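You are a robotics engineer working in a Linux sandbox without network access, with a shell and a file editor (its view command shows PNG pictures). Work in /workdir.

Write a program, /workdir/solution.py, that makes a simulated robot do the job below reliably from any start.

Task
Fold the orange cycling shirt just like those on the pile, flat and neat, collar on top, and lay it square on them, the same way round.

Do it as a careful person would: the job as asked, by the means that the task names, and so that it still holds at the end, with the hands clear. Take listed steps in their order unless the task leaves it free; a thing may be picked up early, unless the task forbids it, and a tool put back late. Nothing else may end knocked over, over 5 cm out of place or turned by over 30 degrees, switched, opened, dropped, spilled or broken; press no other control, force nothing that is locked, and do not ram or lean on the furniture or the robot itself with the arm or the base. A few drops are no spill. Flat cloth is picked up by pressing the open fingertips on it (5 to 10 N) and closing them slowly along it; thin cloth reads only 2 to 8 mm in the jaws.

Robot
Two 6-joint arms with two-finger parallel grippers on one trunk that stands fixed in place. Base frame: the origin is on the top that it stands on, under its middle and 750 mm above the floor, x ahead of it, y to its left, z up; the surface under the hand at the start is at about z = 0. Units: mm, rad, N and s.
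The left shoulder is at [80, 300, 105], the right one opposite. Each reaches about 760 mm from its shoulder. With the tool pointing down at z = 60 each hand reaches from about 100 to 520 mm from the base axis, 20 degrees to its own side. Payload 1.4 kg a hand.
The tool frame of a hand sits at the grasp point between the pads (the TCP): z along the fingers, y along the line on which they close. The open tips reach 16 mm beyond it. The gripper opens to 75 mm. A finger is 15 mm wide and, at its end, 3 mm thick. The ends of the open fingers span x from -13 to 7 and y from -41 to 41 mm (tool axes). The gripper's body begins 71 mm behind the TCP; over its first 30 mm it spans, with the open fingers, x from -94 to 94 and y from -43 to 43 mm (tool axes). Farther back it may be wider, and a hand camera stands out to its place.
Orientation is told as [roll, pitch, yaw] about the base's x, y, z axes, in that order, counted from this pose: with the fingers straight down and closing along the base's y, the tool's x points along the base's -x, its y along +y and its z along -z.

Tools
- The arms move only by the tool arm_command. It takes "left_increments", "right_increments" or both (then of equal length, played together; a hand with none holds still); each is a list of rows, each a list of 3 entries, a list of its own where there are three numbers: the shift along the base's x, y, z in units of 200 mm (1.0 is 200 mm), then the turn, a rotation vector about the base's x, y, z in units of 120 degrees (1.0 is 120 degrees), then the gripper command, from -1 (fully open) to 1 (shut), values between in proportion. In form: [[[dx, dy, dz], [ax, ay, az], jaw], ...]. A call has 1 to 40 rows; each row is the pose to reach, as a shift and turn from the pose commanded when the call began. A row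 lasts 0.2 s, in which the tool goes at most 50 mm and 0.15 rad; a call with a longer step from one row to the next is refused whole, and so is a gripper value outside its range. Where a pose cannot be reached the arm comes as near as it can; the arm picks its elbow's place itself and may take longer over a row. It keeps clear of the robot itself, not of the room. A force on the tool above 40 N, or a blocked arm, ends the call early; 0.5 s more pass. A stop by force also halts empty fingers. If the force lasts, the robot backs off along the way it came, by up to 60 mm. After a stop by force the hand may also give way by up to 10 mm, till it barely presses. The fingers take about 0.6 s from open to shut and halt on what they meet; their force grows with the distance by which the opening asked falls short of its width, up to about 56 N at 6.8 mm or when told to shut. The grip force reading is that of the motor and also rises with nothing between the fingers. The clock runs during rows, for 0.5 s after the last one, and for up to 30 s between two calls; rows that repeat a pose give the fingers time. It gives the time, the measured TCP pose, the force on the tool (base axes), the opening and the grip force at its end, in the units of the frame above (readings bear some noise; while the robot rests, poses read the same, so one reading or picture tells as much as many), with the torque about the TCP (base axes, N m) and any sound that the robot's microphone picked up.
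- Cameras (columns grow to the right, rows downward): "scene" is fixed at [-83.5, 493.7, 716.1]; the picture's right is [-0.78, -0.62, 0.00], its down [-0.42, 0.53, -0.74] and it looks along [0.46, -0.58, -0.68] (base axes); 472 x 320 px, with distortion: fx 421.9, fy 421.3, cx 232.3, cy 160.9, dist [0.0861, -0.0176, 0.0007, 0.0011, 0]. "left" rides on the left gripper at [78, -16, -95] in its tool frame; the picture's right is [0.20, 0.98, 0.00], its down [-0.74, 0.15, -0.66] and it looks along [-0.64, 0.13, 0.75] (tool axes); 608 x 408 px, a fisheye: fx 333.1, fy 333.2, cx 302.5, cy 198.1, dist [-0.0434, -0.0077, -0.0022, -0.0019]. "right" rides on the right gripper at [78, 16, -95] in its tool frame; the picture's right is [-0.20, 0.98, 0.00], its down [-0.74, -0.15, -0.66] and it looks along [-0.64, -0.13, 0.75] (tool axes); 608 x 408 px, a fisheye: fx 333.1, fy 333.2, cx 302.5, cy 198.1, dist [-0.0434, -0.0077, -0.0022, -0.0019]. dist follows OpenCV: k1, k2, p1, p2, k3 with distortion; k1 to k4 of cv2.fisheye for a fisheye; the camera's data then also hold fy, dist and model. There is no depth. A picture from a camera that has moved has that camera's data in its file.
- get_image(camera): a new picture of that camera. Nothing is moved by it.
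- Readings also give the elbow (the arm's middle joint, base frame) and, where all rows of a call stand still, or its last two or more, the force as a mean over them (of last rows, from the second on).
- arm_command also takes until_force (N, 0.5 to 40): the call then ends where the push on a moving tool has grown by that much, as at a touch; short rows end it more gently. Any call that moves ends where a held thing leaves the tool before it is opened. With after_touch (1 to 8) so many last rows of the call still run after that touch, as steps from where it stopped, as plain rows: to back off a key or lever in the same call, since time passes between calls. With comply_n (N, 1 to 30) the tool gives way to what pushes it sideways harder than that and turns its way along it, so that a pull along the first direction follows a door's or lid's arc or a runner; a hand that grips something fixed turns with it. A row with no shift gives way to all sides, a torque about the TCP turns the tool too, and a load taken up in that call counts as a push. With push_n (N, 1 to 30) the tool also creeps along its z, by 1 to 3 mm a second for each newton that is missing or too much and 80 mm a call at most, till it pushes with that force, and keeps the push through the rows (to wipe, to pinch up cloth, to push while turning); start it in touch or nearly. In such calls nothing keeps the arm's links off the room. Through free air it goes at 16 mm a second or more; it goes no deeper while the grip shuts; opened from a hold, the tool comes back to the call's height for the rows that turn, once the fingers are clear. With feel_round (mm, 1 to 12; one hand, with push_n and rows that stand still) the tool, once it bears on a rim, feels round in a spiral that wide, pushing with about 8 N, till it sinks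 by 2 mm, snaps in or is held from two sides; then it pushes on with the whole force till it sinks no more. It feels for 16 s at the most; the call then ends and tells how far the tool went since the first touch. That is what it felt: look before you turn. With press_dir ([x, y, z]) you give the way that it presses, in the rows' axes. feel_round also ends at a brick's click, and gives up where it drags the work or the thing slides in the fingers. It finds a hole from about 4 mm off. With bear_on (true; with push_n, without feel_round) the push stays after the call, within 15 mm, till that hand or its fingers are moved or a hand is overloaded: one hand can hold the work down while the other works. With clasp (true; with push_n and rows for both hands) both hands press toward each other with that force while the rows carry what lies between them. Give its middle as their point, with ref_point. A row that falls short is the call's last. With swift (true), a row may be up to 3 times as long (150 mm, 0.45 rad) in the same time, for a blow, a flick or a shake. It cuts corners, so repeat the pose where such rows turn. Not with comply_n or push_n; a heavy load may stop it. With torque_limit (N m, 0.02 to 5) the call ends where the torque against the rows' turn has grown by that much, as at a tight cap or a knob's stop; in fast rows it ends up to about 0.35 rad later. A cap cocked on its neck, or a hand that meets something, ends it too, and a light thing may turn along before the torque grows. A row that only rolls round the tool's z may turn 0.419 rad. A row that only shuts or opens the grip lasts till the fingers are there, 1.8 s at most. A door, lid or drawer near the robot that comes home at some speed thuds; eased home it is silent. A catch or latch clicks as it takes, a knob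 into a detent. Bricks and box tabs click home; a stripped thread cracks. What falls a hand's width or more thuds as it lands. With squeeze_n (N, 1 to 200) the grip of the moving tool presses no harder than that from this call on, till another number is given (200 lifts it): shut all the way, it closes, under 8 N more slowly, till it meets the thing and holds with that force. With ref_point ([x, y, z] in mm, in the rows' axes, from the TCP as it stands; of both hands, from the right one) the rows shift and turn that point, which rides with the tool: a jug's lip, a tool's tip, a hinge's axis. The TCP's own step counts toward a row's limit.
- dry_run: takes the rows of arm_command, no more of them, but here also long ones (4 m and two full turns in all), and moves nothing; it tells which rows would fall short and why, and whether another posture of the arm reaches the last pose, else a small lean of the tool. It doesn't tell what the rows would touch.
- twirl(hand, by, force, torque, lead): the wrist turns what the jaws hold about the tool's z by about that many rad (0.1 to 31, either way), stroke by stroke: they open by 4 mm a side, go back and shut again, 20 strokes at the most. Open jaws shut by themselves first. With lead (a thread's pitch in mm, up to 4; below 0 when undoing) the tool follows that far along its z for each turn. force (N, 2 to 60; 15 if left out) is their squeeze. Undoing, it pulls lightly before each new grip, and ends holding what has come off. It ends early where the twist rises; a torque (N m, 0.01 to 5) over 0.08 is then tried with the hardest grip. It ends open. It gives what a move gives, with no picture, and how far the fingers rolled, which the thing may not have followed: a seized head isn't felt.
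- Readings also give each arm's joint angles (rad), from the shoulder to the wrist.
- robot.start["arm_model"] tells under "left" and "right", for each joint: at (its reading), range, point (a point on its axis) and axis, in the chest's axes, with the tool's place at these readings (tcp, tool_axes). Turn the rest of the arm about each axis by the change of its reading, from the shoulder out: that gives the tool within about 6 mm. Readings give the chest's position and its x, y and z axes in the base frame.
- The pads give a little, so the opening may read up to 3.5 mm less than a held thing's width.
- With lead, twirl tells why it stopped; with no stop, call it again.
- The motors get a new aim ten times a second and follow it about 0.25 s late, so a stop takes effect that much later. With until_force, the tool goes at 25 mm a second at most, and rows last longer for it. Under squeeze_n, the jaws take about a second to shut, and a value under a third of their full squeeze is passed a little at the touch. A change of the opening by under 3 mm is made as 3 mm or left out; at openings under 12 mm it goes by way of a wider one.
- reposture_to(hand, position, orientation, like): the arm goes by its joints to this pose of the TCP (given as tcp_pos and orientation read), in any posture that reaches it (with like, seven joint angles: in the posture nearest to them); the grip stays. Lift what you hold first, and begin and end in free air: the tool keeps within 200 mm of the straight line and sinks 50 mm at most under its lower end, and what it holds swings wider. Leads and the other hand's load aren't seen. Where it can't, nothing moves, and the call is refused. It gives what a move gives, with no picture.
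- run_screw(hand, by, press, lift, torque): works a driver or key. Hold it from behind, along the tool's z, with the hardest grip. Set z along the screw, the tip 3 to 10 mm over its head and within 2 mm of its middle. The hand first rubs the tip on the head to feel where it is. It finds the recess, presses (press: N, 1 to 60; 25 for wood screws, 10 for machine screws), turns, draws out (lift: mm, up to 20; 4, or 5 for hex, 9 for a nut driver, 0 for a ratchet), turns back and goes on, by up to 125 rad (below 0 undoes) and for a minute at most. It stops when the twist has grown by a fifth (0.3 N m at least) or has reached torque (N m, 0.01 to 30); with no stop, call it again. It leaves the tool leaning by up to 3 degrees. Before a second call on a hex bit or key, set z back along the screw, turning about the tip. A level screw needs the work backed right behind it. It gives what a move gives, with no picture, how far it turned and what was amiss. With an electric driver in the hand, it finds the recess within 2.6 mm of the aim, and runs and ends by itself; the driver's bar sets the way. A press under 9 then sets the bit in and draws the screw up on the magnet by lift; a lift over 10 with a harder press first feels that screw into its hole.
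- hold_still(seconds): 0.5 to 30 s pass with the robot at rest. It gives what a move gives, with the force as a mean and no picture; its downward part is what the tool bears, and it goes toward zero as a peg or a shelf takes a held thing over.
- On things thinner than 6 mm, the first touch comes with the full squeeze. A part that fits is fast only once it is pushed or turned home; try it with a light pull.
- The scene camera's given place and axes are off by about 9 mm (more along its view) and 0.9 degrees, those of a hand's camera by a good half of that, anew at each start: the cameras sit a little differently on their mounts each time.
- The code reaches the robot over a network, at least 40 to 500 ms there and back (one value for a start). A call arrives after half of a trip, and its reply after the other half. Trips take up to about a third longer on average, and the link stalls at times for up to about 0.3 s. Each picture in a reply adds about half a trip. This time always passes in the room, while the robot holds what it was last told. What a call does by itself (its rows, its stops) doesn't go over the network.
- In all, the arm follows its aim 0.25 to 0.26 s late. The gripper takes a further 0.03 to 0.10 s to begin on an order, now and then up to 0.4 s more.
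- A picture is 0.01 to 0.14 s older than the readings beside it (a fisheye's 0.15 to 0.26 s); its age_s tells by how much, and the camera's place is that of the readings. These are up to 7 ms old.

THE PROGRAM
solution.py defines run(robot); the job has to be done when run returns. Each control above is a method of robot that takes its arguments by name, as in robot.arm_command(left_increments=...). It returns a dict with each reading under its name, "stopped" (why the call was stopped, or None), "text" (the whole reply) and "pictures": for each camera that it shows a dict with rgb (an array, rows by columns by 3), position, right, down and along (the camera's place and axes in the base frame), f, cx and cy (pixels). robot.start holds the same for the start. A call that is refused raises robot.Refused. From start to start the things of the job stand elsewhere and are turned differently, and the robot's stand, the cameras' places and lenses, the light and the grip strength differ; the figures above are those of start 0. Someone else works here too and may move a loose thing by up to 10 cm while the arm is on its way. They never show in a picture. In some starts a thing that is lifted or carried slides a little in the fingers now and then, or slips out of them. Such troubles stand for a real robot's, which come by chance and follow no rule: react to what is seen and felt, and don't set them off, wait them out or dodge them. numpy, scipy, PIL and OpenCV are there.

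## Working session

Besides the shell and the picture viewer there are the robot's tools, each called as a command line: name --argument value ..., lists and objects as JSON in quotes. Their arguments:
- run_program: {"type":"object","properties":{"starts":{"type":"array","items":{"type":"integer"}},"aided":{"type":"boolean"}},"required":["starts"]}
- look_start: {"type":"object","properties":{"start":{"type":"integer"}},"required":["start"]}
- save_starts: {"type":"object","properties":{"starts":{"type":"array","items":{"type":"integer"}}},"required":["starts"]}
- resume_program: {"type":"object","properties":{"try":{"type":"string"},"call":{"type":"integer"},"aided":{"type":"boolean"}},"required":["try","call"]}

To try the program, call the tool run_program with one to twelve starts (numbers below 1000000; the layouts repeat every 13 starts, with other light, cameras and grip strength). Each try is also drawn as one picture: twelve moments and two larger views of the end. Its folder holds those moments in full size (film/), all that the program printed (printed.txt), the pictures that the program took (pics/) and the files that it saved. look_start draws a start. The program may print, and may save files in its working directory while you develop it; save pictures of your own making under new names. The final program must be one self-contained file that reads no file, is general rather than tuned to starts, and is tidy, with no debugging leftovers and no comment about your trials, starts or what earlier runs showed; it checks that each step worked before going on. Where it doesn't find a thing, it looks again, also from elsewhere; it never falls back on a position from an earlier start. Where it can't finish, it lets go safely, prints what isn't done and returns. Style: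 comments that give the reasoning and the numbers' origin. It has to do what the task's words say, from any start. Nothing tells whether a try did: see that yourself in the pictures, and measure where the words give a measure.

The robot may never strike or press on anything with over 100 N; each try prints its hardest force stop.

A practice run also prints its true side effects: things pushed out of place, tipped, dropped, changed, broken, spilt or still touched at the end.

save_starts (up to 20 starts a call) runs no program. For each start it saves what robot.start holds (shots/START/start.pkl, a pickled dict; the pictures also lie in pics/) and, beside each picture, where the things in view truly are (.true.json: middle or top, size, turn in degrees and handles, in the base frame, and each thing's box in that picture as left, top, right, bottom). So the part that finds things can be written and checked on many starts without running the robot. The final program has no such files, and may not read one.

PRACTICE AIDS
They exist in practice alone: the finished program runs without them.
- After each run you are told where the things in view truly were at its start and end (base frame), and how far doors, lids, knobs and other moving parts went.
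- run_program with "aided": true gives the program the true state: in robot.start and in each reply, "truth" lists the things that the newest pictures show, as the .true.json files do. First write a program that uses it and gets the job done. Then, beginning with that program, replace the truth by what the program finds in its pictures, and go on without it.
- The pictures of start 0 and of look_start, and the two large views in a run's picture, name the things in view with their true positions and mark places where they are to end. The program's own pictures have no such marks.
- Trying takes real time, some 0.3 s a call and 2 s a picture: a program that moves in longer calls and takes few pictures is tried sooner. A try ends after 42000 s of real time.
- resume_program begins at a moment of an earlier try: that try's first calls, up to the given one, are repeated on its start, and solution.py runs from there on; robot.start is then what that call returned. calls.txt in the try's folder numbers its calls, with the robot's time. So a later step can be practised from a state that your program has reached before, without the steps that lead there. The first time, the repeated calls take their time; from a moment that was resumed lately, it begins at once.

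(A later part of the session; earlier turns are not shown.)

```bash
cd /workdir; cat src/d_job.py
```

```text
# ---------------------------------------------------------------- handling cloth

P = dict(vh=76, wide=8, apex=0.58, bulge=25, swing=(0.15, 0.4, 0.65, 0.88), sleeve_iron=25, push=10, slide_push=8,
         half='collar', half_apex=0.5, half_open=30, half_in=9, half_short=30, half_z=20, half_iron=55, half_step=30,
         side_open=44, side_in=8, drag_z=45, drag_short=22, roll_z=115, stop=False, bear=235)

GAP = 28.0          # mm between the pile and the folded shirt beside it
RING = np.array([toward(a) for a in np.arange(0, 6.2, 0.5)])
ONE_PLY = 1.55      # mm; a doubled ply reads 1.3 in the jaws, the shirt's two plies 2.4 or more


def arc(start, end, headings, height, z_end, shares=(0.1, 0.28, 0.5, 0.7, 0.88), bulge=(0, 0)):
    """Goals that turn a flap over. Cloth does not stretch, so the tips must stay inside the half
    circle about the crease."""
    return [aim_at(start + (end - start) * f + np.sin(np.pi * f) * np.asarray(bulge),
                   10 + (z_end - 10) * f + (height - (10 + z_end) / 2) * np.sin(np.pi * f)**0.8,
                   headings[0] + (headings[1] - headings[0]) * f) for f in (*shares, 1.0)]


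def mirror(point, a, b):
    d = unit(np.subtract(b, a))
    return 2 * (a + d * ((np.asarray(point) - a) @ d)) - point


def part(ways, first, last=None):
    return {arm: postures[first:last] for arm, postures in ways.items()}


def step_of(ways, i):
    return {arm: way[i] for arm, way in ways.items()}


def pressing(postures, newtons):
    return {arm: arm.pressed(q, newtons) for arm, q in postures.items()}


def hover(grips, opening):
    """Brings the open fingertips 55 mm over their grips. Of two hands, the one that is high
    over the work goes first."""
    over = shifted(grips, [0, 0, 55], True)
    high = shifted(over, [0, 0, 55])
    for arm in sorted(grips, key=lambda arm: -arm.tip()[0][2]):
        arm.travel(high[arm], opening=opening)
    if move(through(over), 40, opening):
        raise Trouble("a hand could not get down to the table")
    note("hover", *grips)


def set_down(grips):
    """Lowers the fingertips till they touch. Returns by how much each is higher than planned."""
    # Leaning, the 20 mm wide tips touch with a corner.
    depths = [[0, 0, 10 * abs(arm.tip(q)[1][2, 0]) - 4] for arm, q in grips.items()]
    move(through(shifted(grips, depths, True)), 16, touching=True)
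    return [[0, 0, arm.tip()[0][2] - arm.tip(q)[0][2]] for arm, q in grips.items()]


def pinch(grips, opening):
    """Presses the hovering fingertips on the cloth, closes them slowly and lifts a little.
    Tells whether each hand has both plies."""
    touch = shifted(grips, set_down(grips), True)
    rows = through(*(pressing(touch, P['push'] + 0.6 * (-1)**i) for i in range(15)))
    move(rows, 16, [opening] * 2 + list(np.linspace(opening, 0, 13)[1:]) + [0], touching=True)
    note("shut", *grips)
    move(through(shifted(grips, [0, 0, 24], True)), 14, 0)
    note("pinched", *grips)
    return holding(grips, ONE_PLY)


def holding(arms, least=0.5):
    return all(arm.read("finger_gap") > least for arm in arms)


def aimed(arms):
    return {arm: arm.aimed_posture() for arm in arms}


def rise(arms):
    """Up to 120 mm at least, from where a quick move clears the pile; two hands also draw apart."""
    now = aimed(arms)
    tips = np.array([arm.tip(q)[0] for arm, q in now.items()])
    up = np.outer(np.maximum(45, 120 - tips[:, 2]), [0, 0, 1])
    move(through(shifted(now, up / 2), shifted(now, up + (tips - tips.mean(0)) * [0.4, 0.4, 0])), 35)


def let_go(arms, forward=np.zeros(2), opening=30, iron=0):
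    """Opens while moving on by `forward`, so that no finger rakes the flap back, and rises."""
    now, clear = aimed(arms), forward + iron * unit(forward)
    steps = [shifted(now, by) for by in (at(forward / 2, 0), at(forward, 0), at(clear, 0), at(clear, 14))]
    move(through(*steps), 15, [opening / 2] + [opening] * 3)
    rise(arms)


def carry(ways, step, swift=False):
    """Moves held cloth along the ways. Where a hand loses it, the hands go back the way they came,
    which lays the cloth as it was, and let go. Tells whether they got through."""
    done = 0
    for _ in range(3):
        stopped = move(part(ways, done), step, 0, swift=swift)
        if not stopped and holding(ways):
            return True
        arm = next(iter(ways))
        done = max(1, int(np.argmin([np.linalg.norm(arm.tip(q)[0] - arm.tip()[0]) for q in ways[arm]])))
        note("stopped", stopped, done)
        if not holding(ways):
            break
    if any(holding([arm]) for arm in ways):
        move({arm: way[done::-1] for arm, way in ways.items()}, 25, 0)
    let_go(ways)
    return False


def displacement(arm, expected, z):
    """How far the cloth's edges near a hovering hand lie from the expected ones, as its own camera
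    sees them, or None if they are not there at all."""
    seen = arm.picture().edges_near(arm.tip()[0][:2], 120, z)[::3]
    if len(seen) < 12:
        note("inplace", arm.hand, len(seen))
        return None
    tree = cKDTree(expected)
    # The small second term keeps the shift along a straight edge, which cannot be seen, at zero.
    fit = least_squares(lambda d: np.r_[tree.query(seen - d + 100)[0], 0.3 * (d - 100)], [100.0, 100.0], loss="cauchy", f_scale=4, diff_step=0.01)
    note("inplace", arm.hand, len(seen), fit.x - 100, float(np.median(fit.fun[:-2])))
    return fit.x - 100 if np.median(fit.fun[:-2]) < 5 and np.linalg.norm(fit.x - 100) < 28 else None


def fit_box(points, frame):
    """The packet whose outline these points are, and which lies roughly along `frame`."""
    for _ in range(2):
        left, right = side_lines(frame.local(points))
        frame = frame.moved([0, (left[1] + right[1]) / 2], np.arctan((left[0] + right[0]) / 2))
    u = frame.local(points)[:, 0]
    near, far = np.percentile(u, [1, 92])
    left, right = side_lines(frame.local(points) - [(near + far) / 2, 0])
    return Packet(frame.moved([(near + far) / 2, 0]), far - near, left[1] - right[1])


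def placed(shape, origins, angles):
    """The shape's points for each of these origins and angles; a shape for each will do too."""
    c, s = np.cos(angles)[:, None], np.sin(angles)[:, None]
    return origins[:, None] + np.stack([c * shape[..., 0] - s * shape[..., 1], s * shape[..., 0] + c * shape[..., 1]], -1)


def candidates(xs, ys, degrees):
    x, y, a = (g.ravel() for g in np.meshgrid(xs, ys, np.radians(degrees)))
    return np.c_[x, y], a


def rim(length, width):
    corners = box(length, width)
    return along_line(np.vstack([corners, corners[:1]]), 45)


def pushed(pile, origins, angles, pushes, share=1.0, gap=0.0):
    """Where the pile and the fingertips are after a share of these pushes (bearing in the pile's frame,
    length, curvature). The fingers slip along its side, so it only goes ahead and in curves, like a cart."""
    way, far, bend = pushes.T
    by = share * far * bend
    chord = share * far * np.sinc(by / 2 / np.pi)
    origins = placed(np.c_[chord, 0 * chord][:, None], origins, angles + way + by / 2)[:, 0]
    # Friction resists a curve with the force times 6000 mm^2 (between the values for a slab that bears
    # evenly and at its corners) times the curvature; the fingertips stand that far off the middle.
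    depth = np.where(np.abs(np.cos(way)) > 0.5, pile.length, pile.width) / 2 + 10 + gap
    return origins, angles + by, placed(np.c_[-depth, -6000 * bend][:, None], origins, angles + way + by)[:, 0]


class Job:
    def __init__(self, robot):
        self.robot = robot
        left, right = self.arms = [Arm(robot, hand) for hand in HANDS]
        left.other, right.other = right, left
        self.last = self.frame = self.shirt = self.pile = self.table = self.outline = self.packet = None
        self.doubted = False

    # ------------------------------------------------------------ choosing arms

    def alone(self, arm):
        arm.other.park()
        self.last = arm
        return arm

    def one_hand(self, ways, level=1):
        """The postures of the arm that goes one of these ways with least strain."""
        plans = [plan({arm: way}, level) for arm in self.arms for way in ways
                 if max(arm.reach(goal[0][:2]) for goal in way) < 700]
        postures, cost = min(plans, key=lambda p: p[1] - 3 * (self.last in p[0]), default=(None, np.inf))
        if cost > 60:
            raise Trouble("the cloth is out of reach")
        note("plan", postures, cost)
        self.alone(*postures)
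        return postures

    def two_hands(self, ways):
        """Both arms' postures for two ways side by side, shared out in the easier manner."""
        plans = [plan(dict(zip(self.arms, pair))) for pair in (ways, ways[::-1])
                 if pair[0][0][0][1] > pair[1][0][0][1] - 100]
        postures, cost = min(plans, key=lambda p: p[1])
        note("plan", postures, cost)
        if cost > 75:
            raise Trouble("the cloth is out of the two hands' reach")
        return postures

    def strain(self, grips):
        """How far the worst of the grips, left and right hand's in turn, lies from the middle of
        the arms' reach, which is easy from 220 to 580 mm."""
        return np.maximum(*(np.abs(arm.reach(grips[..., i::2, :]) - 400).max(-1) for i, arm in enumerate(self.arms)))

    # ------------------------------------------------------------ looking

    def look(self, region, side=0):
        arm = min(self.arms, key=lambda arm: arm.reach(region.mean(0)) - 120 * (arm is self.last))
        return self.alone(arm).look(region, side)

    def survey(self):
        views = [View(self.robot.start["pictures"][arm.hand], arm) for arm in self.arms]
        seen = np.vstack([view.shirt_outline(2.5) for view in views])
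        middle = np.clip(np.median(seen, axis=0), [330, -260], [430, 260]) if len(seen) else np.array([350.0, 0])
        views.append(self.look(middle + 250 * RING))
        near = self.last
        frame, misfit = find_flat_shirt(views[-1].shirt_outline(2.5))
        outline = frame.world(along_line(Shirt().outline, 60))
        for arm in sorted(self.arms, key=lambda a: a is not near):
            self.alone(arm)
            if arm is not near:
                views.append(arm.look(outline))
            first = np.sign(arm.posture()[5])
            # One view from low down, with the wrist as it is when it pinches.
            middle = frame.world([200, 0]) - arm.base
            out = np.clip((np.linalg.norm(middle) - 420) / 400, 0, 0.6)
            arm.travel(np.array([-arm.side * bearing(middle), 0.1 + out, 1.5 - out, 1.43, np.pi / 2, 0]))
            views.append(arm.picture())
            views.append(arm.look(outline, -first))
        self.frame, self.shirt, misfit = calibrate(views, frame)
        note("calibrated", self, misfit)
        self.find_pile(views)
        self.table = Table(views, self.pile)
        note("table", self)

    def find_pile(self, views):
        """Looks where the views hint at a pile, then all over the table, and adds its views to them."""
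        places, tried = [(300, y) for y in (0, 250, -250, 480, -480)] + [(500, y) for y in (200, -200)], []
        for _ in range(10):
            hints = [np.median(view.on_plane(rays, 30), axis=0) for view in views[::-1] if view.shut
                     for rays, _ in pile_edges(view) if len(rays) > 100]
            fresh = [np.array(p, float) for p in hints + places if p[0] > 120 and min(arm.reach(p) for arm in self.arms) < 560
                     and all(np.linalg.norm(p - old) > 60 for old in tried)]
            if not fresh:
                break
            tried.append(fresh[0])
            views.append(self.look(fresh[0] + 190 * RING))
            rays = pile_edge(views[-1], 30)
            if rays is not None:
                middle = fit_packet(views[-1].on_plane(rays, 30))[0].origin
                views.append(self.last.look(middle + 170 * RING, -np.sign(self.last.posture()[5])))
                other = pile_edge(views[-1], 30)
                if other is not None:
                    # Two views give the height only to 12 mm or so, but a shirt adds 21 mm to it.
                    height = 21.0 * np.clip(np.round(pile_height(views[-2:], (rays, other)) / 21), 2, 5)
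                    height = 42.0
                    self.pile = Packet(*fit_packet(views[-1].on_plane(other, height - 10))[:3], height)
                    note("pile", self)
                    return
        raise Trouble("the pile of folded shirts was not found")

    def watch_pile(self):
        for radius in (170, 280):
            view = self.look(self.pile.frame.origin + radius * RING)
            rays = pile_edge(view, self.pile.height - 10)
            if rays is not None:
                self.pile.frame = fit_packet(view.on_plane(rays, self.pile.height - 10))[0]
                note("pile", self)
                return
        raise Trouble("the pile is no longer to be seen")

    def watch(self, folded=()):
        """Looks at the shirt from above, brings its frame up to date and returns its outline in it.
        The marks are the edges that folding leaves in place: collar, mid-hem and any unfolded side."""
        shirt, wide = self.shirt, 150 if len(folded) == 2 else 260
        view = self.look(self.frame.world([(u, v) for u in (-30, 120, 280, shirt.length + 20) for v in (-wide, 0, wide)]))
        self.outline = view.shirt_outline(4)
        marks = [along_line(np.vstack([shirt.half[3::-1], shirt.half[1:4] * [1, -1]]), 3),
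                 along_line([(shirt.length, -60), (shirt.length, 60)], 6)]
        marks += [along_line(shirt.half[4:] * [1, side], 25) for side in (1, -1) if side not in folded]
        self.frame, share = follow(self.frame, np.vstack(marks), self.outline)
        note("watch", self, view, share)
        return self.frame.local(self.outline)

    def watch_packet(self):
        packet = self.packet
        view = self.look(packet.frame.origin + 180 * RING)
        self.outline = view.shirt_outline(packet.height + 9)
        self.packet = fit_box(self.outline, packet.frame)
        self.packet.height = packet.height
        note("packet", self, view)
        return self.packet.frame.local(self.outline)

    # ------------------------------------------------------------ folding

    def take(self, ways, opening, expected, z=4, shares=(1, 0.5)):
        """Pinches the cloth at the start of the ways, or else leaves it and says so. Each hand first
        makes up for what its camera and its readings show it to be off."""
        grips = step_of(ways, 0)
        hover(grips, opening)
        shifts = [displacement(arm, expected, z) for arm in grips]
        # Someone may have moved the cloth. If a fresh look has just confirmed its place, that counts.
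        self.doubted = any(shift is None for shift in shifts) and not self.doubted
        if self.doubted:
            rise(ways)
            return False
        shifts = [(0 if shift is None else shift) + limit((arm.tip(q)[0] - arm.tip()[0])[:2], 10)
< truncated lines 312-341 >
...s, 24, P['sleeve_iron'])
        return True

    def sticking_out(self, outline, side):
        """How far the flap on this side stands out of the strip, which should be as wide as the pile."""
        far = (side * outline[outline[:, 0] > 250, 1]).max() - self.pile.width / 2
        note("edge", side, float(far))
        return far

    def slide(self, start, goal, z, firsts=(np.pi / 2, np.pi / 4, -np.pi / 4, 0)):
        """Slides the cloth under the frame `start` to `goal` with two fingertips pressed on it."""
        ways, least = [], wrap(goal.angle - start.angle)
        for swing in (least, least - 2 * np.pi * np.sign(least)):
            shares = np.linspace(0, 1, 7 if abs(swing) > 0.8 else 4)
            frames = [start.between(goal, min(1, (1.5 if abs(swing) > 2 else 1) * s), swing * s) for s in shares]
            if abs(swing) < 3.9:
                ways += [[aim_at(f.origin, z, f.angle + first) for f in frames] for first in firsts]
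        ways = self.one_hand(ways, 9)
        (arm, way), = ways.items()
        hover({arm: way[0]}, 74)
        higher = set_down({arm: way[0]})
        steps = [shifted({arm: q}, higher, True) for q in way]
        move(through(*(pressing(step, P['slide_push']) for step in steps[:1] + steps)), 16, touching=True)
        note("laid", arm)
        # The soft wrist trails its aim; making up for that at the end brings the load to its goal.
        tip, tool = arm.tip()
        wanted, wanted_tool = arm.tip(steps[-1][arm])
        heading = 2 * bearing(wanted_tool[:, 1]) - bearing(tool[:, 1])
        beyond = solve({arm: (wanted + at(limit((wanted - tip)[:2], 25), 0), heading, wanted_tool[:, 2])}, steps[-1], True)[0]
        move(through(pressing(beyond, P['slide_push'])), 10, touching=True)
        here = {arm: arm.posture()}
        move(through(pressing(here, P['slide_push'] / 2), shifted(here, [0, 0, 25]), shifted(here, [0, 0, 110])), 30)

    def bring_in_reach(self):
        """Slides the strip, if need be, to the nearest free place where both hands reach both its ends."""
        half, middle = self.shirt.length / 2, self.frame.moved([self.shirt.length / 2, 0])

        def strain(origins, angles):
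            grips = placed(np.array([(u, v) for u in (6 - half, half - 10) for v in (74, -74)]), origins, angles)
            # Over a shoulder, the gripper's rail stands out 85 mm toward the mast; and the right arm swings little outward.
            rails = placed(np.array([(-80 - half, 74), (-80 - half, -74)]), origins, angles)
            x, y = (grips[:, 1] - self.arms[1].base).T
            return np.max([self.strain(grips), P['bear'] + 2 * (52 - np.linalg.norm(rails, axis=-1).min(1)), P['bear'] - y - 0.28 * x], axis=0)

        if strain(middle.origin[None], np.array([middle.angle]))[0] < P['bear']:
            return False
        origins, angles = candidates(np.arange(280, 480, 10), np.arange(-300, 301, 10), np.degrees(middle.angle) + np.arange(-40, 41, 5))
        points = placed(rim(2 * half + 10, 200), origins, angles)
        free = self.table.margin(points).min(1) > 0
        free[free] = edge_distance(points[free].reshape(-1, 2), self.pile.corners()).reshape(free.sum(), -1).min(1) > 40
        if not free.any():
            raise Trouble("there is no room to fold the shirt")
        origins, angles = origins[free], angles[free]
        cost = np.maximum(strain(origins, angles), P['bear'] - 35) + 0.2 * np.linalg.norm(origins - middle.origin, axis=1) + 60 * np.abs(angles - middle.angle)
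        goal = Frame(origins[np.argmin(cost)], angles[np.argmin(cost)])
        note("goal", middle.origin, float(np.degrees(middle.angle)), goal.origin, float(np.degrees(goal.angle)), float(cost.min()))
        self.slide(middle, goal, 4, (0, 0.4, -0.4))
        self.frame = goal.moved([-half, 0])
        return True

    def fold_in_half(self, outline):
        """Pinches one end of the strip by its corners, lays it on the other and strokes it flat."""
        f, length = self.frame, self.shirt.length
        way_u = 1 if P['half'] == 'collar' else -1
        lines = side_lines(outline)
        ends = {1: outline[outline[:, 0] < 60], -1: outline[outline[:, 0] > length - 60]}
        start, finish = ends[way_u], ends[-way_u]
        middles = [(end[:, 1].max() + end[:, 1].min()) / 2 for end in (start, finish)]
        half = np.ptp(start[:, 1]) / 2 - 17
        note("strip", *lines, *middles, float(half))
        ways = []
        for side in (1, -1):
            edges = [way * (way * end[np.abs(end[:, 1] - middle - side * half) < 8, 0]).min()
                     for way, end, middle in zip((way_u, -way_u), (start, finish), middles)]
            held = f.world([edges[0] + way_u * P['half_in'], middles[0] + side * half])
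            target = f.world([(length if way_u > 0 else 0) - way_u * P['half_short'], middles[1] + side * (half - 2)])
            ways.append([aim_at(held, 2, f.angle)] + arc(held, target, [f.angle] * 2, P['half_apex'] * length / 2, P['half_z']))
        ways = self.two_hands(ways)
        if not (self.take(ways, P['half_open'], self.outline) and carry(part(ways, 1), P['half_step'])):
            return False
        note("laid", *ways)
        let_go(ways, 20 * way_u * f.axes[0], 16, P['half_iron'] - 20)
        self.packet = Packet(f.moved([length - 100, middles[1]], np.pi) if way_u > 0 else f.moved([100, middles[1]]), 0, 0)
        return True

    # ------------------------------------------------------------ stacking

    def beside(self, pile_frame):
        return pile_frame.moved([0, -(self.pile.width + self.packet.width) / 2 - GAP])

    def lay_strain(self, origins, angles):
        """`strain` for drawing the shirt onto a pile that stands so; more if it has no room beside that."""
        half, width = self.pile.width / 2, self.packet.width
        first = -half - GAP - (8 if P['half'] == 'collar' else width - 8)
        grips = placed(np.array([(u, v) for v in (first, half - 20) for u in (-68, 88)]), origins, angles)
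        room = self.table.margin(placed(box(self.packet.length, width) - [0, half + GAP + width / 2], origins, angles)).min(1)
        return np.minimum(self.strain(grips), self.strain(grips[:, ::-1])) + 3 * np.maximum(10 - room, 0)

    def best_pushes(self, cost, shirt=None):
        """The first of the best one or two pushes toward a place that `cost` finds good, clear of the
        shirt, and where they lead. No push, if the pile is best left alone."""
        pile, f = self.pile, self.pile.frame
        kinds = np.array(list(itertools.product(np.arange(4) * np.pi / 2, np.r_[20:120:20, 120:400:30], np.arange(-4, 4.1, 1) / 1000)))

        def outcomes(origin, angle):
            fine = np.ones(len(kinds), bool)
            for share, gap in ((0, 30), (0.5, 0), (1, 0)):
                ends, turns, tips = pushed(pile, origin[None], np.full(len(kinds), angle), kinds, share, gap)
                fine &= np.abs(np.min([arm.reach(tips) for arm in self.arms], axis=0) - 375) < 165
                fine &= self.table.margin(placed(box(pile.length, pile.width), ends, turns)).min(1) > 10 * (share > 0) - 10
                if shirt:
                    for points, room in ((ends, pile.width / 2 + 20), (tips, 70)):
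                        fine &= np.linalg.norm(points - shirt.frame.origin, axis=1) > room + shirt.length / 2
            return ends, turns, np.where(fine, 0.05 * kinds[:, 1] + 1500 * np.abs(kinds[:, 2]), np.inf)

        plans = [(cost(f.origin[None], np.array([f.angle]))[0], None, f)]
        ends, turns, efforts = outcomes(f.origin, f.angle)
        for kind, end, angle, effort, left in zip(kinds, ends, turns, efforts, cost(ends, turns)):
            if np.isfinite(effort):
                then_ends, then_turns, then = outcomes(end, angle)
                then += cost(then_ends, then_turns)
                i = np.argmin(then)
                plans += [(effort + left, kind, Frame(end, angle)), (effort + 20 + then[i], kind, Frame(then_ends[i], then_turns[i]))]
        return min(plans, key=lambda p: p[0])[1:]

    def push_pile(self, kind):
        """Pushes the pile by its lowest shirt's edge."""
        pile, f = self.pile, self.pile.frame
        way = []
        for share, gap in [(0, 30)] + [(s, 0) for s in np.linspace(0, 1, 6)]:
            (end,), (angle,), (tip,) = pushed(pile, f.origin[None], np.array([f.angle]), kind[None], share, gap)
            ahead = toward(angle + kind[0])
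            way.append(aim_at(tip, 8, bearing(ahead) + np.pi / 2, 0.4 * ahead))
        note("goal", kind * [2 / np.pi, 1, 1000], end, float(np.degrees(wrap(angle))))
        ways = self.one_hand([way], 7)
        hover(shifted(step_of(ways, 0), [0, 0, 20]), 74)
        move(ways, 18, touching=True)
        back = shifted(step_of(ways, -1), at(-25 * ahead, 0))
        move(through(back, shifted(back, [0, 0, 110])), 30)
        pile.frame = Frame(end, angle)

    def too_far(self, origins, angles):
        return 2 * np.maximum(self.lay_strain(origins, angles) - 195, 0)

    def pile_in_reach(self):
        f = self.pile.frame
        return self.lay_strain(f.origin[None], np.array([f.angle]))[0] < 220

    def draw_pile_near(self):
        """Brings the pile within both hands' reach, if it is not."""
        for _ in range(4):
            kind = None if self.pile_in_reach() else self.best_pushes(self.too_far, self.packet)[0]
            if kind is None:
                return
            self.push_pile(kind)
            self.watch_pile()

    def put_pile_back(self, home):
        """Pushes the pile home, following it by the shirt on top."""
        def away(origins, angles):
            return np.linalg.norm(origins - home.origin, axis=1) + 90 * np.abs(wrap(angles - home.angle))

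        under = self.packet.frame.seen(self.pile.frame)
        for _ in range(4):
            f = self.pile.frame
            kind = None if away(f.origin[None], np.array([f.angle]))[0] < 28 else self.best_pushes(away)[0]
            if kind is None:
                return
            self.push_pile(kind)
            self.packet.frame = self.pile.frame
            self.watch_packet()
            self.pile.frame = self.packet.frame.moved(*under)
            note("final", self, self.last.picture())

    def turn_round(self):
        """Turns the folded shirt the pile's way, on a free place near where the pile is to stand."""
        packet = self.packet
        pile = self.pile.frame if self.pile_in_reach() else self.best_pushes(self.too_far)[1]
        radius = np.hypot(packet.length, packet.width) / 2
        origins, _ = candidates(np.arange(150, 480, 10), np.arange(-300, 301, 10), [0])
        room = np.minimum(self.table.margin(origins) + 10, edge_distance(origins, self.pile.corners(pile)) - 25)
        reach = np.min([np.abs(arm.reach(origins) - 340) for arm in self.arms], axis=0)
        cost = np.linalg.norm(origins - self.beside(pile).origin, axis=1) + 5 * np.maximum(radius - room, 0) + 2 * np.maximum(reach - 90, 0)
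        goal = Frame(origins[np.argmin(cost)], pile.angle)
        note("goal", goal.origin, float(np.degrees(goal.angle)), pile.origin)
        self.slide(packet.frame, goal, 6)
        packet.frame = goal

    def line_up(self):
        """Slides the folded shirt beside the pile; returns its outline there."""
        for _ in range(3):
            outline, goal = self.watch_packet(), self.beside(self.pile.frame)
            (u, v), angle = goal.seen(self.packet.frame)
            if abs(u) < 25 and -30 < v < 14 and abs(angle) < 0.14:
                break
            self.slide(self.packet.frame, goal, 6)
            self.packet.frame = goal
        else:
            outline = self.watch_packet()
        return outline

    def lay_ways(self, outline):
        packet, f, goal, height = self.packet, self.packet.frame, self.pile.frame, self.pile.height
        side = 1 if P['half'] == 'collar' else -1
        swing, ways = wrap(goal.angle - f.angle), []
        for u in (46 - packet.length / 2, packet.length / 2 - 26):
            edge = side * (side * outline[np.abs(outline[:, 0] - u) < 10, 1]).max()
            held, heading = f.world([u, edge - side * P['side_in']]), f.angle + np.pi / 2
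            if side > 0:
                end = goal.world([u, edge - P['drag_short']])
                way = [aim_at(held + (end - held) * s, z, heading + swing * s) for s, z in
                       ((0, 45), (0.03, height + P['drag_z']), (0.3, height + P['drag_z']), (0.6, height + P['drag_z']), (0.85, height + 28), (1, height + 12))]
            else:
                way = arc(held, goal.world([u, -edge - 35]), [heading, heading + swing], P['roll_z'], height + 24)
            ways.append([aim_at(held, 2, heading)] + way)
        return ways

    def lay(self, outline):
        """Pinches the folded shirt's side and draws it up onto the pile."""
        packet, goal = self.packet, self.pile.frame
        ways = self.two_hands(self.lay_ways(outline))
        if not (self.take(ways, P['side_open'], self.outline, 9, [1] * 6) and carry(part(ways, 1, 4), 18)):
            return False
        note("apex", *ways)
        if not carry(part(ways, 4), 18):
            return False
        if P['half'] == 'collar':
            let_go(ways, 8 * goal.axes[1], 40)
        else:
            let_go(ways, 20 * goal.axes[1], 24, 35)
        self.packet = Packet(goal, packet.length, packet.width, self.pile.height)
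        return True

    def run(self):
        self.survey()
        folded = []
        for side in (1, -1):
            for attempt in range(4):
                if folded or attempt:
                    self.watch(folded)
                if self.fold_sleeve(side, attempt):
                    break
            else:
                raise Trouble("a sleeve could not be pinched")
            folded.append(side)
        outline = self.watch(folded)
        for side in (1, -1):
            self.sticking_out(outline, side)
        if self.bring_in_reach():
            outline = self.watch(folded)
        for attempt in range(4):
            if self.fold_in_half(outline):
                break
            outline = self.watch(folded)
        else:
            raise Trouble("the end of the shirt could not be pinched")
        self.watch_packet()
        self.watch_pile()
        home = self.pile.frame
        if P['half'] == 'collar' or not self.pile_in_reach():
            self.turn_round()
        self.draw_pile_near()
        for attempt in range(4):
            if self.lay(self.line_up()):
                break
        else:
            raise Trouble("the folded shirt could not be lifted")
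        self.watch_packet()
        note("final", self, self.last.picture())
        if not P['stop']:
            self.put_pile_back(home)
            for arm in self.arms:
                arm.park()


def run(robot):
    job = Job(robot)
    try:
        job.run()
    except Trouble as trouble:
        print("Not done:", trouble)
```

```bash
cd /workdir; sed -n 308,345p src/d_job.py; cat dev/var.py; cat dev/hooks.py; cat build.sh; cat dev/fk.sh
```

```text
        if self.doubted:
            rise(ways)
            return False
        shifts = [(0 if shift is None else shift) + limit((arm.tip(q)[0] - arm.tip()[0])[:2], 10)
                  for shift, (arm, q) in zip(shifts, grips.items())]
        shifts = np.array([at(shift, 0) for shift in shifts])
        grips = shifted(grips, shifts, True)
        for i, share in enumerate(shares, 1):
            for arm, q in shifted(step_of(ways, i), share * shifts).items():
                ways[arm][i] = q
        move(through(shifted(grips, [0, 0, 32], True)), 30)
        if not pinch(grips, opening):
            move(through(shifted(grips, [0, 0, 12])), 14)
            let_go(ways, opening=opening)
            return False
        return True

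    def fold_sleeve(self, side, attempt):
        """Pinches a sleeve by its cuff and swings it, and the shirt's side with it, over the back."""
        f, cuff = self.frame, self.shirt.cuff * [1, side]
        inward = -side * normal(unit(cuff[1] - cuff[0]))
        crease = np.array([(0, side * (self.pile.width / 2 + P['wide'])), (self.shirt.length, side * P['vh'])])
        held = cuff.mean(0) + 20 * inward + (0, 0, 14, -14)[attempt] * unit(cuff[1] - cuff[0])
        outward = mirror(held + inward, *crease) - mirror(held, *crease)
        target = mirror(held, *crease) + 22 * outward
        heading = f.angle + bearing(inward)
        way = arc(f.world(held), f.world(target), (heading, heading + wrap(bearing(-outward) - bearing(inward))),
                  P['apex'] * np.linalg.norm(target - held) / 2, 14, P['swing'], P['bulge'] * f.axes[0])
        ways = self.one_hand([[aim_at(f.world(held), 2, heading)] + way])
        if not (self.take(ways, 30, f.world(along_line(self.shirt.outline, 1)))
                and carry(part(ways, 1, -1), P.get('swing_step', 125), 'swing_step' not in P) and carry(part(ways, -1), 20)):
            return False
        note("laid", *ways)
        let_go(ways, -15 * outward @ f.axes, 24, P['sleeve_iron'])
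        return True

    def sticking_out(self, outline, side):
        """How far the flap on this side stands out of the strip, which should be as wide as the pile."""
SNAP=dict(fold_in_half=('laid',),lay=('apex',)); SCENE=('lay','fold_in_half')
SLOW=dict(swing=(0.1,0.28,0.5,0.7,0.88),swing_step=48); MID=dict(swing=(0.1,0.28,0.5,0.7,0.88)); FAST=dict(swing=(0.2,0.55,0.88))
VARIANTS={0:dict(stop=1),1:dict(stop=1,half_z=16,half_apex=.35,**SLOW),2:dict(stop=1,half='hem',**FAST),3:dict(stop=1,half_z=24,half_apex=.7,sleeve_iron=0,**MID),
7:dict(stop=1,half='hem',half_z=16,roll_z=150,vh=84),8:dict(stop=1,half_open=22,half_in=6,half_step=45,drag_z=30,bulge=10),9:dict(stop=1,half_apex=.35,half_iron=70,half_short=40,sleeve_iron=40,**FAST),
4:{},5:dict(half='hem',roll_z=90,**MID),6:dict(half_apex=.7,half_z=16,vh=84,**SLOW),10:dict(half_open=22,half_in=6,drag_z=60,**FAST),12:dict(half='hem',half_z=24,bulge=35,sleeve_iron=40)}


# ======================= development only =======================
import warnings; warnings.simplefilter('ignore')
import time as _time, pickle as _pickle, traceback as _tb
_S = dict(n=0, t0=_time.time(), views=[], job=None)
def _log(*a):
    with open('log.txt', 'a') as f: print(*a, file=f)
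def _top(view, frame, z, ur, vr, res=1.0):
    U, V = np.meshgrid(np.arange(*ur, res), np.arange(*vr, res), indexing='ij')
    xy = frame.world(np.stack([U, V], -1)); c, A = view.pose()
    uv = project(view.lens, (np.dstack([xy, np.full(U.shape, z)]) - c) @ A.T).astype(np.float32)
    im = cv2.remap(np.ascontiguousarray(view.rgb[:, :, ::-1]), uv[..., 0], uv[..., 1], cv2.INTER_CUBIC)
    for u in range(-200, 600, 50):
        for v in range(-300, 301, 50):
            cv2.circle(im, (int((v - vr[0]) / res), int((u - ur[0]) / res)), 1, (255, 0, 0) if u and v else (0, 160, 0), -1)
    return im
def _save(im, tag):
    _S['n'] += 1; cv2.imwrite(f"v{_S['n']:02d}_{tag}.jpg", im, [1, 93])
def _keep(tag, view, frame):
    _S['views'].append(dict(tag=tag, hand=view.arm.hand, lens=view.lens, pose=view.pose(), shut=view.shut, origin=frame.origin, angle=frame.angle))
    _pickle.dump(_S['views'], open('views.pkl', 'wb'))
_S['moves'] = []
def _detail(w):
    A, B = w
    for qa, qb in zip(w[A], w[B]):
        (pa, Ta), (pb, Tb) = A.tip(qa), B.tip(qb); v = unit(pa - pb); g0 = (np.zeros(3), 0, np.zeros(3))
        sa, sb = A.misfit(qa, g0, 0)[1], B.misfit(qb, g0, 0)[1]
        g = np.linalg.norm(sa[:, None] - sb, axis=-1) - A.RADII[:, None] - A.RADII
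        d = lambda T: '%3.0f/%3.0f cam%4.1f' % (np.degrees(np.arcsin(T[:, 2] @ v)), np.degrees(np.arcsin(T[:2, 2] @ -normal(v))), T[:, 0] @ v)
        _log('  PLANDETAIL', np.round(pa), np.round(pb), 'sep %.0f gap %.0f' % (np.linalg.norm(pa - pb), g.min()), np.unravel_index(g.argmin(), g.shape)[0], np.unravel_index(g.argmin(), g.shape)[1], d(Ta), d(Tb), np.round(qa, 1), np.round(qb, 1))
    return True
def note(what, *a):
    r = np.round; job = _S['job']
    if what in ('hover', 'shut', 'pinched', 'apex', 'laid'):
        if what == 'pinched': _log('GAP', job.stage, *[x.read('finger_gap') for x in a])
        if what in SNAP.get(job.stage, ()):
            for arm in a:
                v = arm.picture(); _keep(what, v, job.frame); _save(v.rgb[:, :, ::-1], job.stage + '_' + what + arm.hand[0])
            if what in ('apex', 'laid') and job.stage in SCENE: _save(job.robot.get_image(camera='scene')['pictures']['scene']['rgb'][:, :, ::-1], job.stage + '_' + what + 'S')
    elif what == 'moved':
        arm, rows, aim, o = a; tip, tool = arm.tip(); err = arm.read_pose()[0] - aim[0]; R = arm.reading
        _S['moves'].append(dict(hand=arm.hand, aim=aim, q=arm.posture() - arm.offsets, F=arm.read('wrist_force'), T=arm.read('wrist_torque'), o=o, text=R.get('text'), n=len(rows)))
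        _pickle.dump(_S['moves'], open('moves.pkl', 'wb'))
        _log(f" t={R['time']:.1f} {arm.hand[0]} n={len(rows)} tip {r(tip)} err {r(err)} lean {np.degrees(np.arccos(-tool[2,2])):.0f} hd {np.degrees(bearing(tool[:,1])):.0f} F {arm.read('wrist_force')} gap {arm.read('finger_gap')} q {r(arm.posture(),1)}", 'sw' if o else '', R['stopped'] or '', 'SHORT '+R['text'].split('arm can:')[1].split(chr(10))[0][:110] if 'arm can:' in R.get('text','') else '')
        if R['stopped'] and 'held thing' not in R['stopped']: print('stop', job.stage, R['stopped'][15:70])
    elif what == 'plan' and len(a[0]) == 2 and not _detail(a[0]): pass
    elif what == 'plan': _log('PLAN', ''.join(x.hand[0] for x in a[0]), round(a[1], 1))
    elif what == 'calibrated': _log('CAL', r(job.frame.origin), r(np.degrees(job.frame.angle), 1), r(job.shirt.corner), r(a[1], 2), [r(np.degrees(x.offsets), 1) for x in job.arms])
    elif what == 'pile': p = job.pile; _log('PILE', r(p.frame.origin), r(np.degrees(p.frame.angle), 1), r(p.length), r(p.width), p.height)
    elif what == 'table': _save(np.clip(job.table.margins*1.5+(job.table.margins>0)*60,0,255).astype(np.uint8)[::-1,::-1].repeat(2,0).repeat(2,1), 'table')
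    elif what == 'watch':
        _log('WATCH', a[1].arm.hand, r(job.frame.origin), r(np.degrees(job.frame.angle), 1), r(a[2], 2)); _keep(what, a[1], job.frame)
        _save(_top(a[1], job.frame, 6, (-50, 470), (-190, 190)), 'top')
    elif what == 'packet':
        p = job.packet; _log('PACKET', a[1].arm.hand, r(p.frame.origin), r(np.degrees(p.frame.angle), 1), r(p.length), r(p.width)); _keep(what, a[1], p.frame)
        if not p.height: _save(_top(a[1], p.frame, 12, (-160, 160), (-150, 150), .7), 'pack')
    elif what == 'final':
        _keep(what, a[1], job.pile.frame); _save(_top(a[1], job.pile.frame, 55, (-160, 160), (-150, 150), .7), 'final')
    else: _log(what.upper(), *[r(x, 2) if isinstance(x, (np.ndarray, float)) else x for x in a])
def _staged(name):
    fn = getattr(Job, name)
    def g(self, *a, **k):
        self.stage = name; _log('==', name); out = fn(self, *a, **k)
        if out is False and name != 'tuck_in': _log('FAILED', name)
        return out
    setattr(Job, name, g)
for _n in ('survey', 'fold_sleeve', 'slide', 'fold_in_half', 'lay', 'push_pile'): _staged(_n)
_init = Job.__init__
def _init2(self, robot): _init(self, robot); _S['job'] = self
Job.__init__ = _init2
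_run = run
def run(robot):
    if 'truth' in robot.start:
        neck = [t for t in robot.start['truth'] if 'orange' in t['name']][0]['neck']
        key = {78: 0, 94: 1 if neck[1] > 20 else 3, 71: 2, 301: 4, 268: 5, 293: 6, 75: 7, 82: 8, 86: 9, 290: 10, 273: 11, 291: 12}[int(neck[0])]
        P.update(VARIANTS.get(key, {})); _log('VARIANT', VARIANTS.get(key))
    try: _run(robot)
    except Exception: _log(_tb.format_exc()); print(_tb.format_exc()[-120:])
    _log('real', round(_time.time() - _S['t0']))
cat src/a_base.py src/b_see.py src/c_pile.py src/d_job.py dev/hooks.py dev/var.py > solution.py
#!/bin/sh
# usage: fk.sh a b ... : runs the stand-in robot on these starts, two at a time; logs in /tmp/fk_N
for s in "$@"; do echo $s; done | xargs -P2 -I{} sh -c 'sed "s#/tmp/fk#/tmp/fk_{}#g" /workdir/dev/fake.py > /tmp/fake_{}.py; OMP_NUM_THREADS=1 OPENBLAS_NUM_THREADS=1 python3 /tmp/fake_{}.py {} 2>&1 | uniq -w 22 | tail -12'
```

```bash
cd /workdir; cat src/b_see.py src/c_pile.py
```

```text
# ---------------------------------------------------------------- seeing

def project(lens, rays):
    """Pixels of directions in a fisheye camera's own axes."""
    k = lens["dist"]
    r = np.hypot(rays[..., 0], rays[..., 1]) + 1e-9
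    t = np.minimum(np.arctan2(r, rays[..., 2]), 1.45)
    scale = t * (1 + t**2 * (k[0] + t**2 * (k[1] + t**2 * (k[2] + t**2 * k[3])))) / r
    return np.stack([lens["cx"] + lens["f"] * rays[..., 0] * scale,
                     lens["cy"] + lens["fy"] * rays[..., 1] * scale], -1)


def unproject(lens, pixels):
    K = np.array([[lens["f"], 0, lens["cx"]], [0, lens["fy"], lens["cy"]], [0, 0, 1.0]])
    flat = cv2.fisheye.undistortPoints(pixels.reshape(-1, 1, 2).astype(float), K, np.array(lens["dist"], float))
    return np.c_[flat[:, 0], np.ones(len(pixels))]


def pick(image, pixels):
    """The image's values at these pixels, or at its rim for those beyond it."""
    column, row = np.moveaxis(pixels.round().astype(int), -1, 0)
    return image[row.clip(0, image.shape[0] - 1), column.clip(0, image.shape[1] - 1)]


def free_field(hand, margin):
    """Where a hand camera's picture shows neither its rim nor the shut fingers."""
    free = np.zeros((408, 608), np.uint8)
    cv2.circle(free, (302, 198), 330, 1, -1)
    fingers = np.array([(303, 148), (321, 148), (345, 205), (424, 300), (424, 315), (466, 315), (480, 408),
                        (165, 408), (170, 345), (218, 335), (222, 290), (285, 205)])
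    cv2.fillPoly(free, [fingers if hand == "right" else fingers * [-1, 1] + [605, 0]], 0)
    return cv2.erode(free, np.ones((2 * margin + 1,) * 2), borderValue=0) > 0


def colours(rgb):
    """Hue in degrees, saturation and value from 0 to 1, after taking out the camera's colour cast
    (judged by the bright, pale pixels, which are mostly table)."""
    image = cv2.GaussianBlur(rgb.astype(np.float32), (0, 0), 0.8)
    pale = (image.min(2) > 0.75 * image.max(2)) & (image.min(2) > 120)
    if pale.sum() > 2000:
        white = np.median(image[pale], axis=0)
        image *= white.mean() / white
    return np.moveaxis(cv2.cvtColor(image / 255, cv2.COLOR_RGB2HSV), -1, 0)


def is_orange(rgb):
    hue, saturation, value = colours(rgb)
    return ((hue < 33) | (hue > 352)) & (saturation > 0.36) & (value > 0.25)


class View:
    """A hand camera's picture, with the means to lay it on a level plane."""

    def __init__(self, picture, arm):
        self.rgb, self.lens, self.arm = picture["rgb"], picture, arm
        self.read_place = np.array(picture["position"], float)
        self.read_axes = np.array([picture["right"], picture["down"], picture["along"]], float)
        _, tool, points, axes = arm.chain(arm.posture() - arm.offsets)
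        # How the camera turns and shifts with the six joint offsets and the six of its mount.
        self.sway = np.block([[axes.T, tool, np.zeros((3, 3))],
                              [np.cross(axes, self.read_place - points).T, np.zeros((3, 3)), tool]])
        self.shut = arm.opening < 5

    def pose(self, error=None):
        if error is None:
            error = self.sway @ np.r_[self.arm.offsets, self.arm.mount]
        return self.read_place + error[3:], self.read_axes @ turn(error[:3]).T

    def on_plane(self, rays, z, error=None):
        place, axes = self.pose(error)
        d = rays @ axes
        return place[:2] + d[:, :2] * ((z - place[2]) / np.minimum(d[:, 2], -0.05))[:, None]

    def blobs(self, mask):
        """Outlines, in pixels, of the mask's sizeable patches, the largest first."""
        mask = cv2.morphologyEx(mask.astype(np.uint8), cv2.MORPH_OPEN, np.ones((3, 3)))
        found = cv2.findContours(mask, cv2.RETR_EXTERNAL, cv2.CHAIN_APPROX_NONE)[0]
        return [c[:, 0].astype(float) for c in sorted(found, key=cv2.contourArea, reverse=True)
                if cv2.contourArea(c) > 1500]

    def edge(self, outline):
        """Rays to an outline, set to a fraction of a pixel, which of them are the thing's own edge
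        (and not the picture's or a finger's), and which have bare table beside them."""
        tangent = np.roll(outline, -3, 0) - np.roll(outline, 3, 0)
        across = tangent[:, ::-1] * [-1, 1] / (np.hypot(*tangent.T)[:, None] + 1e-9)
        probe = outline[:, None] + across[:, None] * np.arange(-4, 4.1, 0.5)[:, None]
        colour = np.stack([map_coordinates(self.rgb[..., i].astype(float), [probe[..., 1], probe[..., 0]],
                                           order=1, mode="nearest") for i in range(3)], -1)
        inner, outer = colour[:, :2].mean(1), colour[:, -2:].mean(1)
        change = (outer - inner)[:, None]
        share = ((colour - inner[:, None]) * change).sum(-1) / ((change * change).sum(-1) + 1)
        pixels = outline + across * (4.25 - 0.5 * share.clip(0, 1).sum(1))[:, None].clip(-2, 2)
        own = pick(free_field(self.arm.hand, 4), outline)
        if not self.shut:
            own = (outer.max(1) > 110) & (np.abs(outline - [303.5, 203.5]) < [298, 198]).all(1)
        table = (outer.min(1) > 90) & (outer.min(1) > 0.7 * outer.max(1))
        return unproject(self.lens, pixels), own, own & table

    def shirt_edge(self):
        """`edge` for the orange patch that borders most on the table: wood in the room is orange too."""
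        edges = [self.edge(outline) for outline in self.blobs(is_orange(self.rgb))[:6]]
        edges = [e for e in edges if e[2].sum() > 60]
        return max(edges, key=lambda e: e[2].sum()) if edges else None

    def shirt_outline(self, z):
        """Points on the shirt's edge, which lies about z over the table."""
        edge = self.shirt_edge()
        return np.zeros((0, 2)) if edge is None else self.on_plane(edge[0][edge[1]], z)

    def edges_near(self, xy, radius, z):
        """Points near xy where orange cloth borders on the table; the fingers may part it into patches."""
        edges = [self.edge(outline) for outline in self.blobs(is_orange(self.rgb))[:6]]
        points = self.on_plane(np.vstack([np.zeros((0, 3))] + [rays[table] for rays, _, table in edges]), z)
        return points[np.linalg.norm(points - xy, axis=1) < radius]


class Shirt:
    """A T-shirt's cut in its own frame, from the middle of the collar's back edge.

    The numbers are this kind of shirt's outline, measured in calibrated pictures; `stretch`
    fits them to the one on the table."""

    CUT = np.array([(0, 0), (-2, 23), (-8, 42), (-17, 53), (-5, 66), (28, 147), (62, 210), (94, 260),
                    (187, 203), (170, 165), (433, 165)], float)

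    def __init__(self, stretch=(1, 1)):
        self.half = self.CUT * stretch
        self.outline = np.vstack([self.half[::-1], self.half[1:] * [1, -1]])
        self.top, self.length = self.half[3, 0], self.half[-1, 0]
        self.cuff, self.armpit, self.corner = self.half[7:9], self.half[9], self.half[10]


def find_flat_shirt(points):
    """The frame that lays the cut best on these edge points, and their median misfit."""
    points = points[::max(1, len(points) // 120)]
    outline, middle, fits = Shirt().outline, (points.min(0) + points.max(0)) / 2, []
    for angle in np.arange(0, 2 * np.pi, np.pi / 8):
        fit = least_squares(lambda x: edge_distance(Frame(x[:2], x[2]).local(points), outline),
                            np.r_[middle - 200 * toward(angle), angle], loss="soft_l1", f_scale=8,
                            x_scale=[1, 1, 0.005], max_nfev=25)
        fits.append((fit.cost, Frame(fit.x[:2], wrap(fit.x[2])), np.median(np.abs(fit.fun))))
    return min(fits, key=lambda f: f[0])[1:]


def calibrate(views, frame):
    """Fits the shirt's place and size and both arms' errors so that all views of the flat shirt agree.

    Sets the arms' offsets and mounts; returns the shirt's frame, its cut and the median misfit."""
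    seen = [(view, view.shirt_edge()) for view in views]
    seen = [(view, edge[0][edge[2]][::4]) for view, edge in seen if edge is not None]
    # Expected sizes of the unknowns: the joints' add up to the stated 2 to 6 degrees at the hand.
    arm_spread = np.r_[np.radians([1, 1, 1.5, 1.5, 1.5, 2.5, 0.4, 0.4, 0.4]), 3, 3, 3]
    view_spread = np.r_[np.radians([0.3] * 3), 1.5, 1.5, 1.5]
    spread = np.r_[100, 100, 0.3, 0.01, 0.01, arm_spread, arm_spread, np.tile(view_spread, len(seen))]
    x = np.zeros(len(spread))

    def misfit(view, rays, y):
        return edge_distance(frame.moved(y[:2], y[2]).local(view.on_plane(rays, 2.5, y[5:])), Shirt(1 + y[3:5]).outline)

    steps = np.r_[0.1, 0.1, [2e-4] * 6, 0.1, 0.1, 0.1]
    for trusted in (30, 20, 12, 8, 5, 3, 2, 1.5, 1.5, 1.5):     # mm; worse points count for little
        curvature, pull, errors = np.diag(spread**-2), x / spread**2, []
        for i, (view, rays) in enumerate(seen):
            mix = np.zeros((11, len(x)))
            mix[:5, :5] = np.eye(5)
            first = 5 + 12 * HANDS.index(view.arm.hand)
            mix[5:, first:first + 12] = view.sway
            mix[5:, 29 + 6 * i:35 + 6 * i] = np.eye(6)
            y = mix @ x
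            error = misfit(view, rays, y)
            J = np.array([(misfit(view, rays, y + d) - error) / d.sum() for d in np.diag(steps)]).T @ mix
            weight = 1 / (1 + (error / trusted)**2)**2 / trusted**2
            curvature += J.T @ (J * weight[:, None])
            pull += J.T @ (error * weight)
            errors += list(np.abs(error))
        x -= np.linalg.solve(curvature, pull)
    for view, _ in seen:
        first = 5 + 12 * HANDS.index(view.arm.hand)
        view.arm.offsets, view.arm.mount = x[first:first + 6], x[first + 6:first + 12]
    return frame.moved(x[:2], x[2]), Shirt(1 + x[3:5]), np.median(errors)


def follow(frame, marks, outline):
    """Moves the frame so that its marks lie on the outline; also gives the share of them that do."""
    tree = cKDTree(outline)

    def misfit(x):
        return tree.query(frame.moved(x[:2], x[2]).world(marks))[0]

    fits = [least_squares(misfit, [u, v, 0], loss="soft_l1", f_scale=3, x_scale=[1, 1, 0.005], max_nfev=30)
            for u, v in ((0, 0), (0, 25), (0, -25), (25, 0), (-25, 0))]
    fit = min(fits, key=lambda f: f.cost)
    return frame.moved(fit.x[:2], fit.x[2]), np.mean(fit.fun < 6)


class Table:
    """A map, in cells of 10 mm, of where the views show table or the flat shirt on it."""

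    CELLS = np.stack(np.meshgrid(np.arange(0, 800, 10.0), np.arange(-800, 800, 10.0), indexing="ij"), -1)

    def __init__(self, views, pile):
        votes = np.zeros(self.CELLS.shape[:2])
        for view in views:
            place, axes = view.pose()
            rays = np.dstack([self.CELLS, 0 * votes]) - place
            pixels = project(view.lens, rays @ axes.T)
            _, saturation, value = colours(view.rgb)
            bare = pick((saturation < 0.25) & (value > 0.45) | is_orange(view.rgb), pixels)
            seen = pick(free_field(view.arm.hand, 8), pixels) & (place[2] > 0.55 * np.linalg.norm(rays, axis=-1))
            votes += view.shut * seen * np.where(bare, 1.1, -1)
        # The pile hides the table under and just behind it.
        under = edge_distance(self.CELLS.reshape(-1, 2), pile.corners()).reshape(votes.shape) < 25
        free = np.pad((votes > 0) | under, 1).astype(np.uint8)
        self.margins = 10 * cv2.distanceTransform(cv2.morphologyEx(free, cv2.MORPH_CLOSE, np.ones((3, 3))), cv2.DIST_L2, 3) - 5

    def margin(self, points):
        """How far each point lies from the table's edge or anything fixed on it."""
        return pick(self.margins, ((points - self.CELLS[0, 0]) / 10 + 1)[..., ::-1])


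class Packet:
    """A folded shirt: its frame (from its middle, u from the collar to the fold), its size, and the
    height of the surface on which the next thing lies."""

    def __init__(self, frame, length, width, height=0.0):
        self.frame, self.length, self.width, self.height = frame, length, width, height

    def corners(self, frame=None):
        return (frame or self.frame).world(box(self.length, self.width))


def side_lines(local):
    """Offset and slope of the left and right edges of a long patch, from the middle of its length."""
    u0, u1 = local[:, 0].min(), local[:, 0].max()
    middle = local[np.abs(local[:, 0] - (u0 + u1) / 2) < 0.33 * (u1 - u0)]
    centre = (middle[:, 1].min() + middle[:, 1].max()) / 2
    return [np.polyfit(*middle[side * (middle[:, 1] - centre) > 0].T, 1) for side in (1, -1)]


def fit_packet(points):
    """Frame (from the middle, u away from the collar), length and width of a folded shirt's outline,
    and the depth of the collar's notch, which tells that end from the fold."""
    centre, size, degrees = cv2.minAreaRect(points.astype(np.float32))
    frame = Frame(centre, np.radians(degrees + (90 if size[1] > size[0] else 0)))
    for _ in range(2):
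        left, right = side_lines(frame.local(points))
        frame = frame.moved([0, (left[1] + right[1]) / 2], np.arctan((left[0] + right[0]) / 2))
    u, v = frame.local(points).T
    width = left[1] - right[1]

    def notch(way):
        middle, wings = np.abs(v) < 0.08 * width, np.abs(np.abs(v) - 0.27 * width) < 0.1 * width
        if not middle.any() or not wings.any():
            return 0.0
        return np.mean([(way * u[wings & (s * v > 0)]).max(initial=0) for s in (1, -1)]) - (way * u[middle]).max()

    depths = notch(-1), notch(1)
    frame = frame.moved([(u.min() + u.max()) / 2, 0], 0 if depths[0] > depths[1] else np.pi)
    return frame, u.max() - u.min(), width, max(depths) - min(depths)


def pile_edges(view):
    """Rays to the edge of each coloured patch, other than orange, that stands on the table: to the
    top shirt's own edge, going by the patch's chief colour."""
    hue, saturation, value = colours(view.rgb)
    coloured = (saturation > 0.3) & (value > 0.15) & ~is_orange(view.rgb)
    for outline in view.blobs(coloured)[:8]:
        if view.edge(outline)[2].mean() < 0.3:
            continue
        patch = cv2.fillPoly(np.zeros(hue.shape, np.uint8), [outline.astype(np.int32)], 1).astype(bool) & coloured
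        chief = np.argmax(np.histogram(hue[patch], 24, (0, 360))[0]) * 15 + 7.5
        for top in view.blobs(patch & (np.abs(wrap(np.radians(hue - chief))) < 0.7))[:1]:
            rays, own, _ = view.edge(top)
            yield rays[own], own.mean()


def pile_edge(view, height):
    """Rays to the whole edge of a folded shirt that this view shows, or None."""
    for rays, whole in pile_edges(view):
        points = view.on_plane(rays, height)
        size = np.sort(cv2.minAreaRect(points.astype(np.float32))[1]) if len(points) > 50 else (0, 0)
        if whole > 0.97 and size[0] > 120 and size[1] < 330 and fit_packet(points)[3] > 6:
            return rays
    return None


def pile_height(views, edges):
    """The height at which two views of the top shirt's edge agree best. That edge is at half the
    shirt's thickness, about 10 mm under its top."""
    heights = np.arange(10, 110, 2.0)
    apart = [np.linalg.norm(np.subtract(*(fit_packet(view.on_plane(rays, z))[0].origin for view, rays in zip(views, edges))))
             for z in heights]
    return heights[np.argmin(apart)] + 10
```

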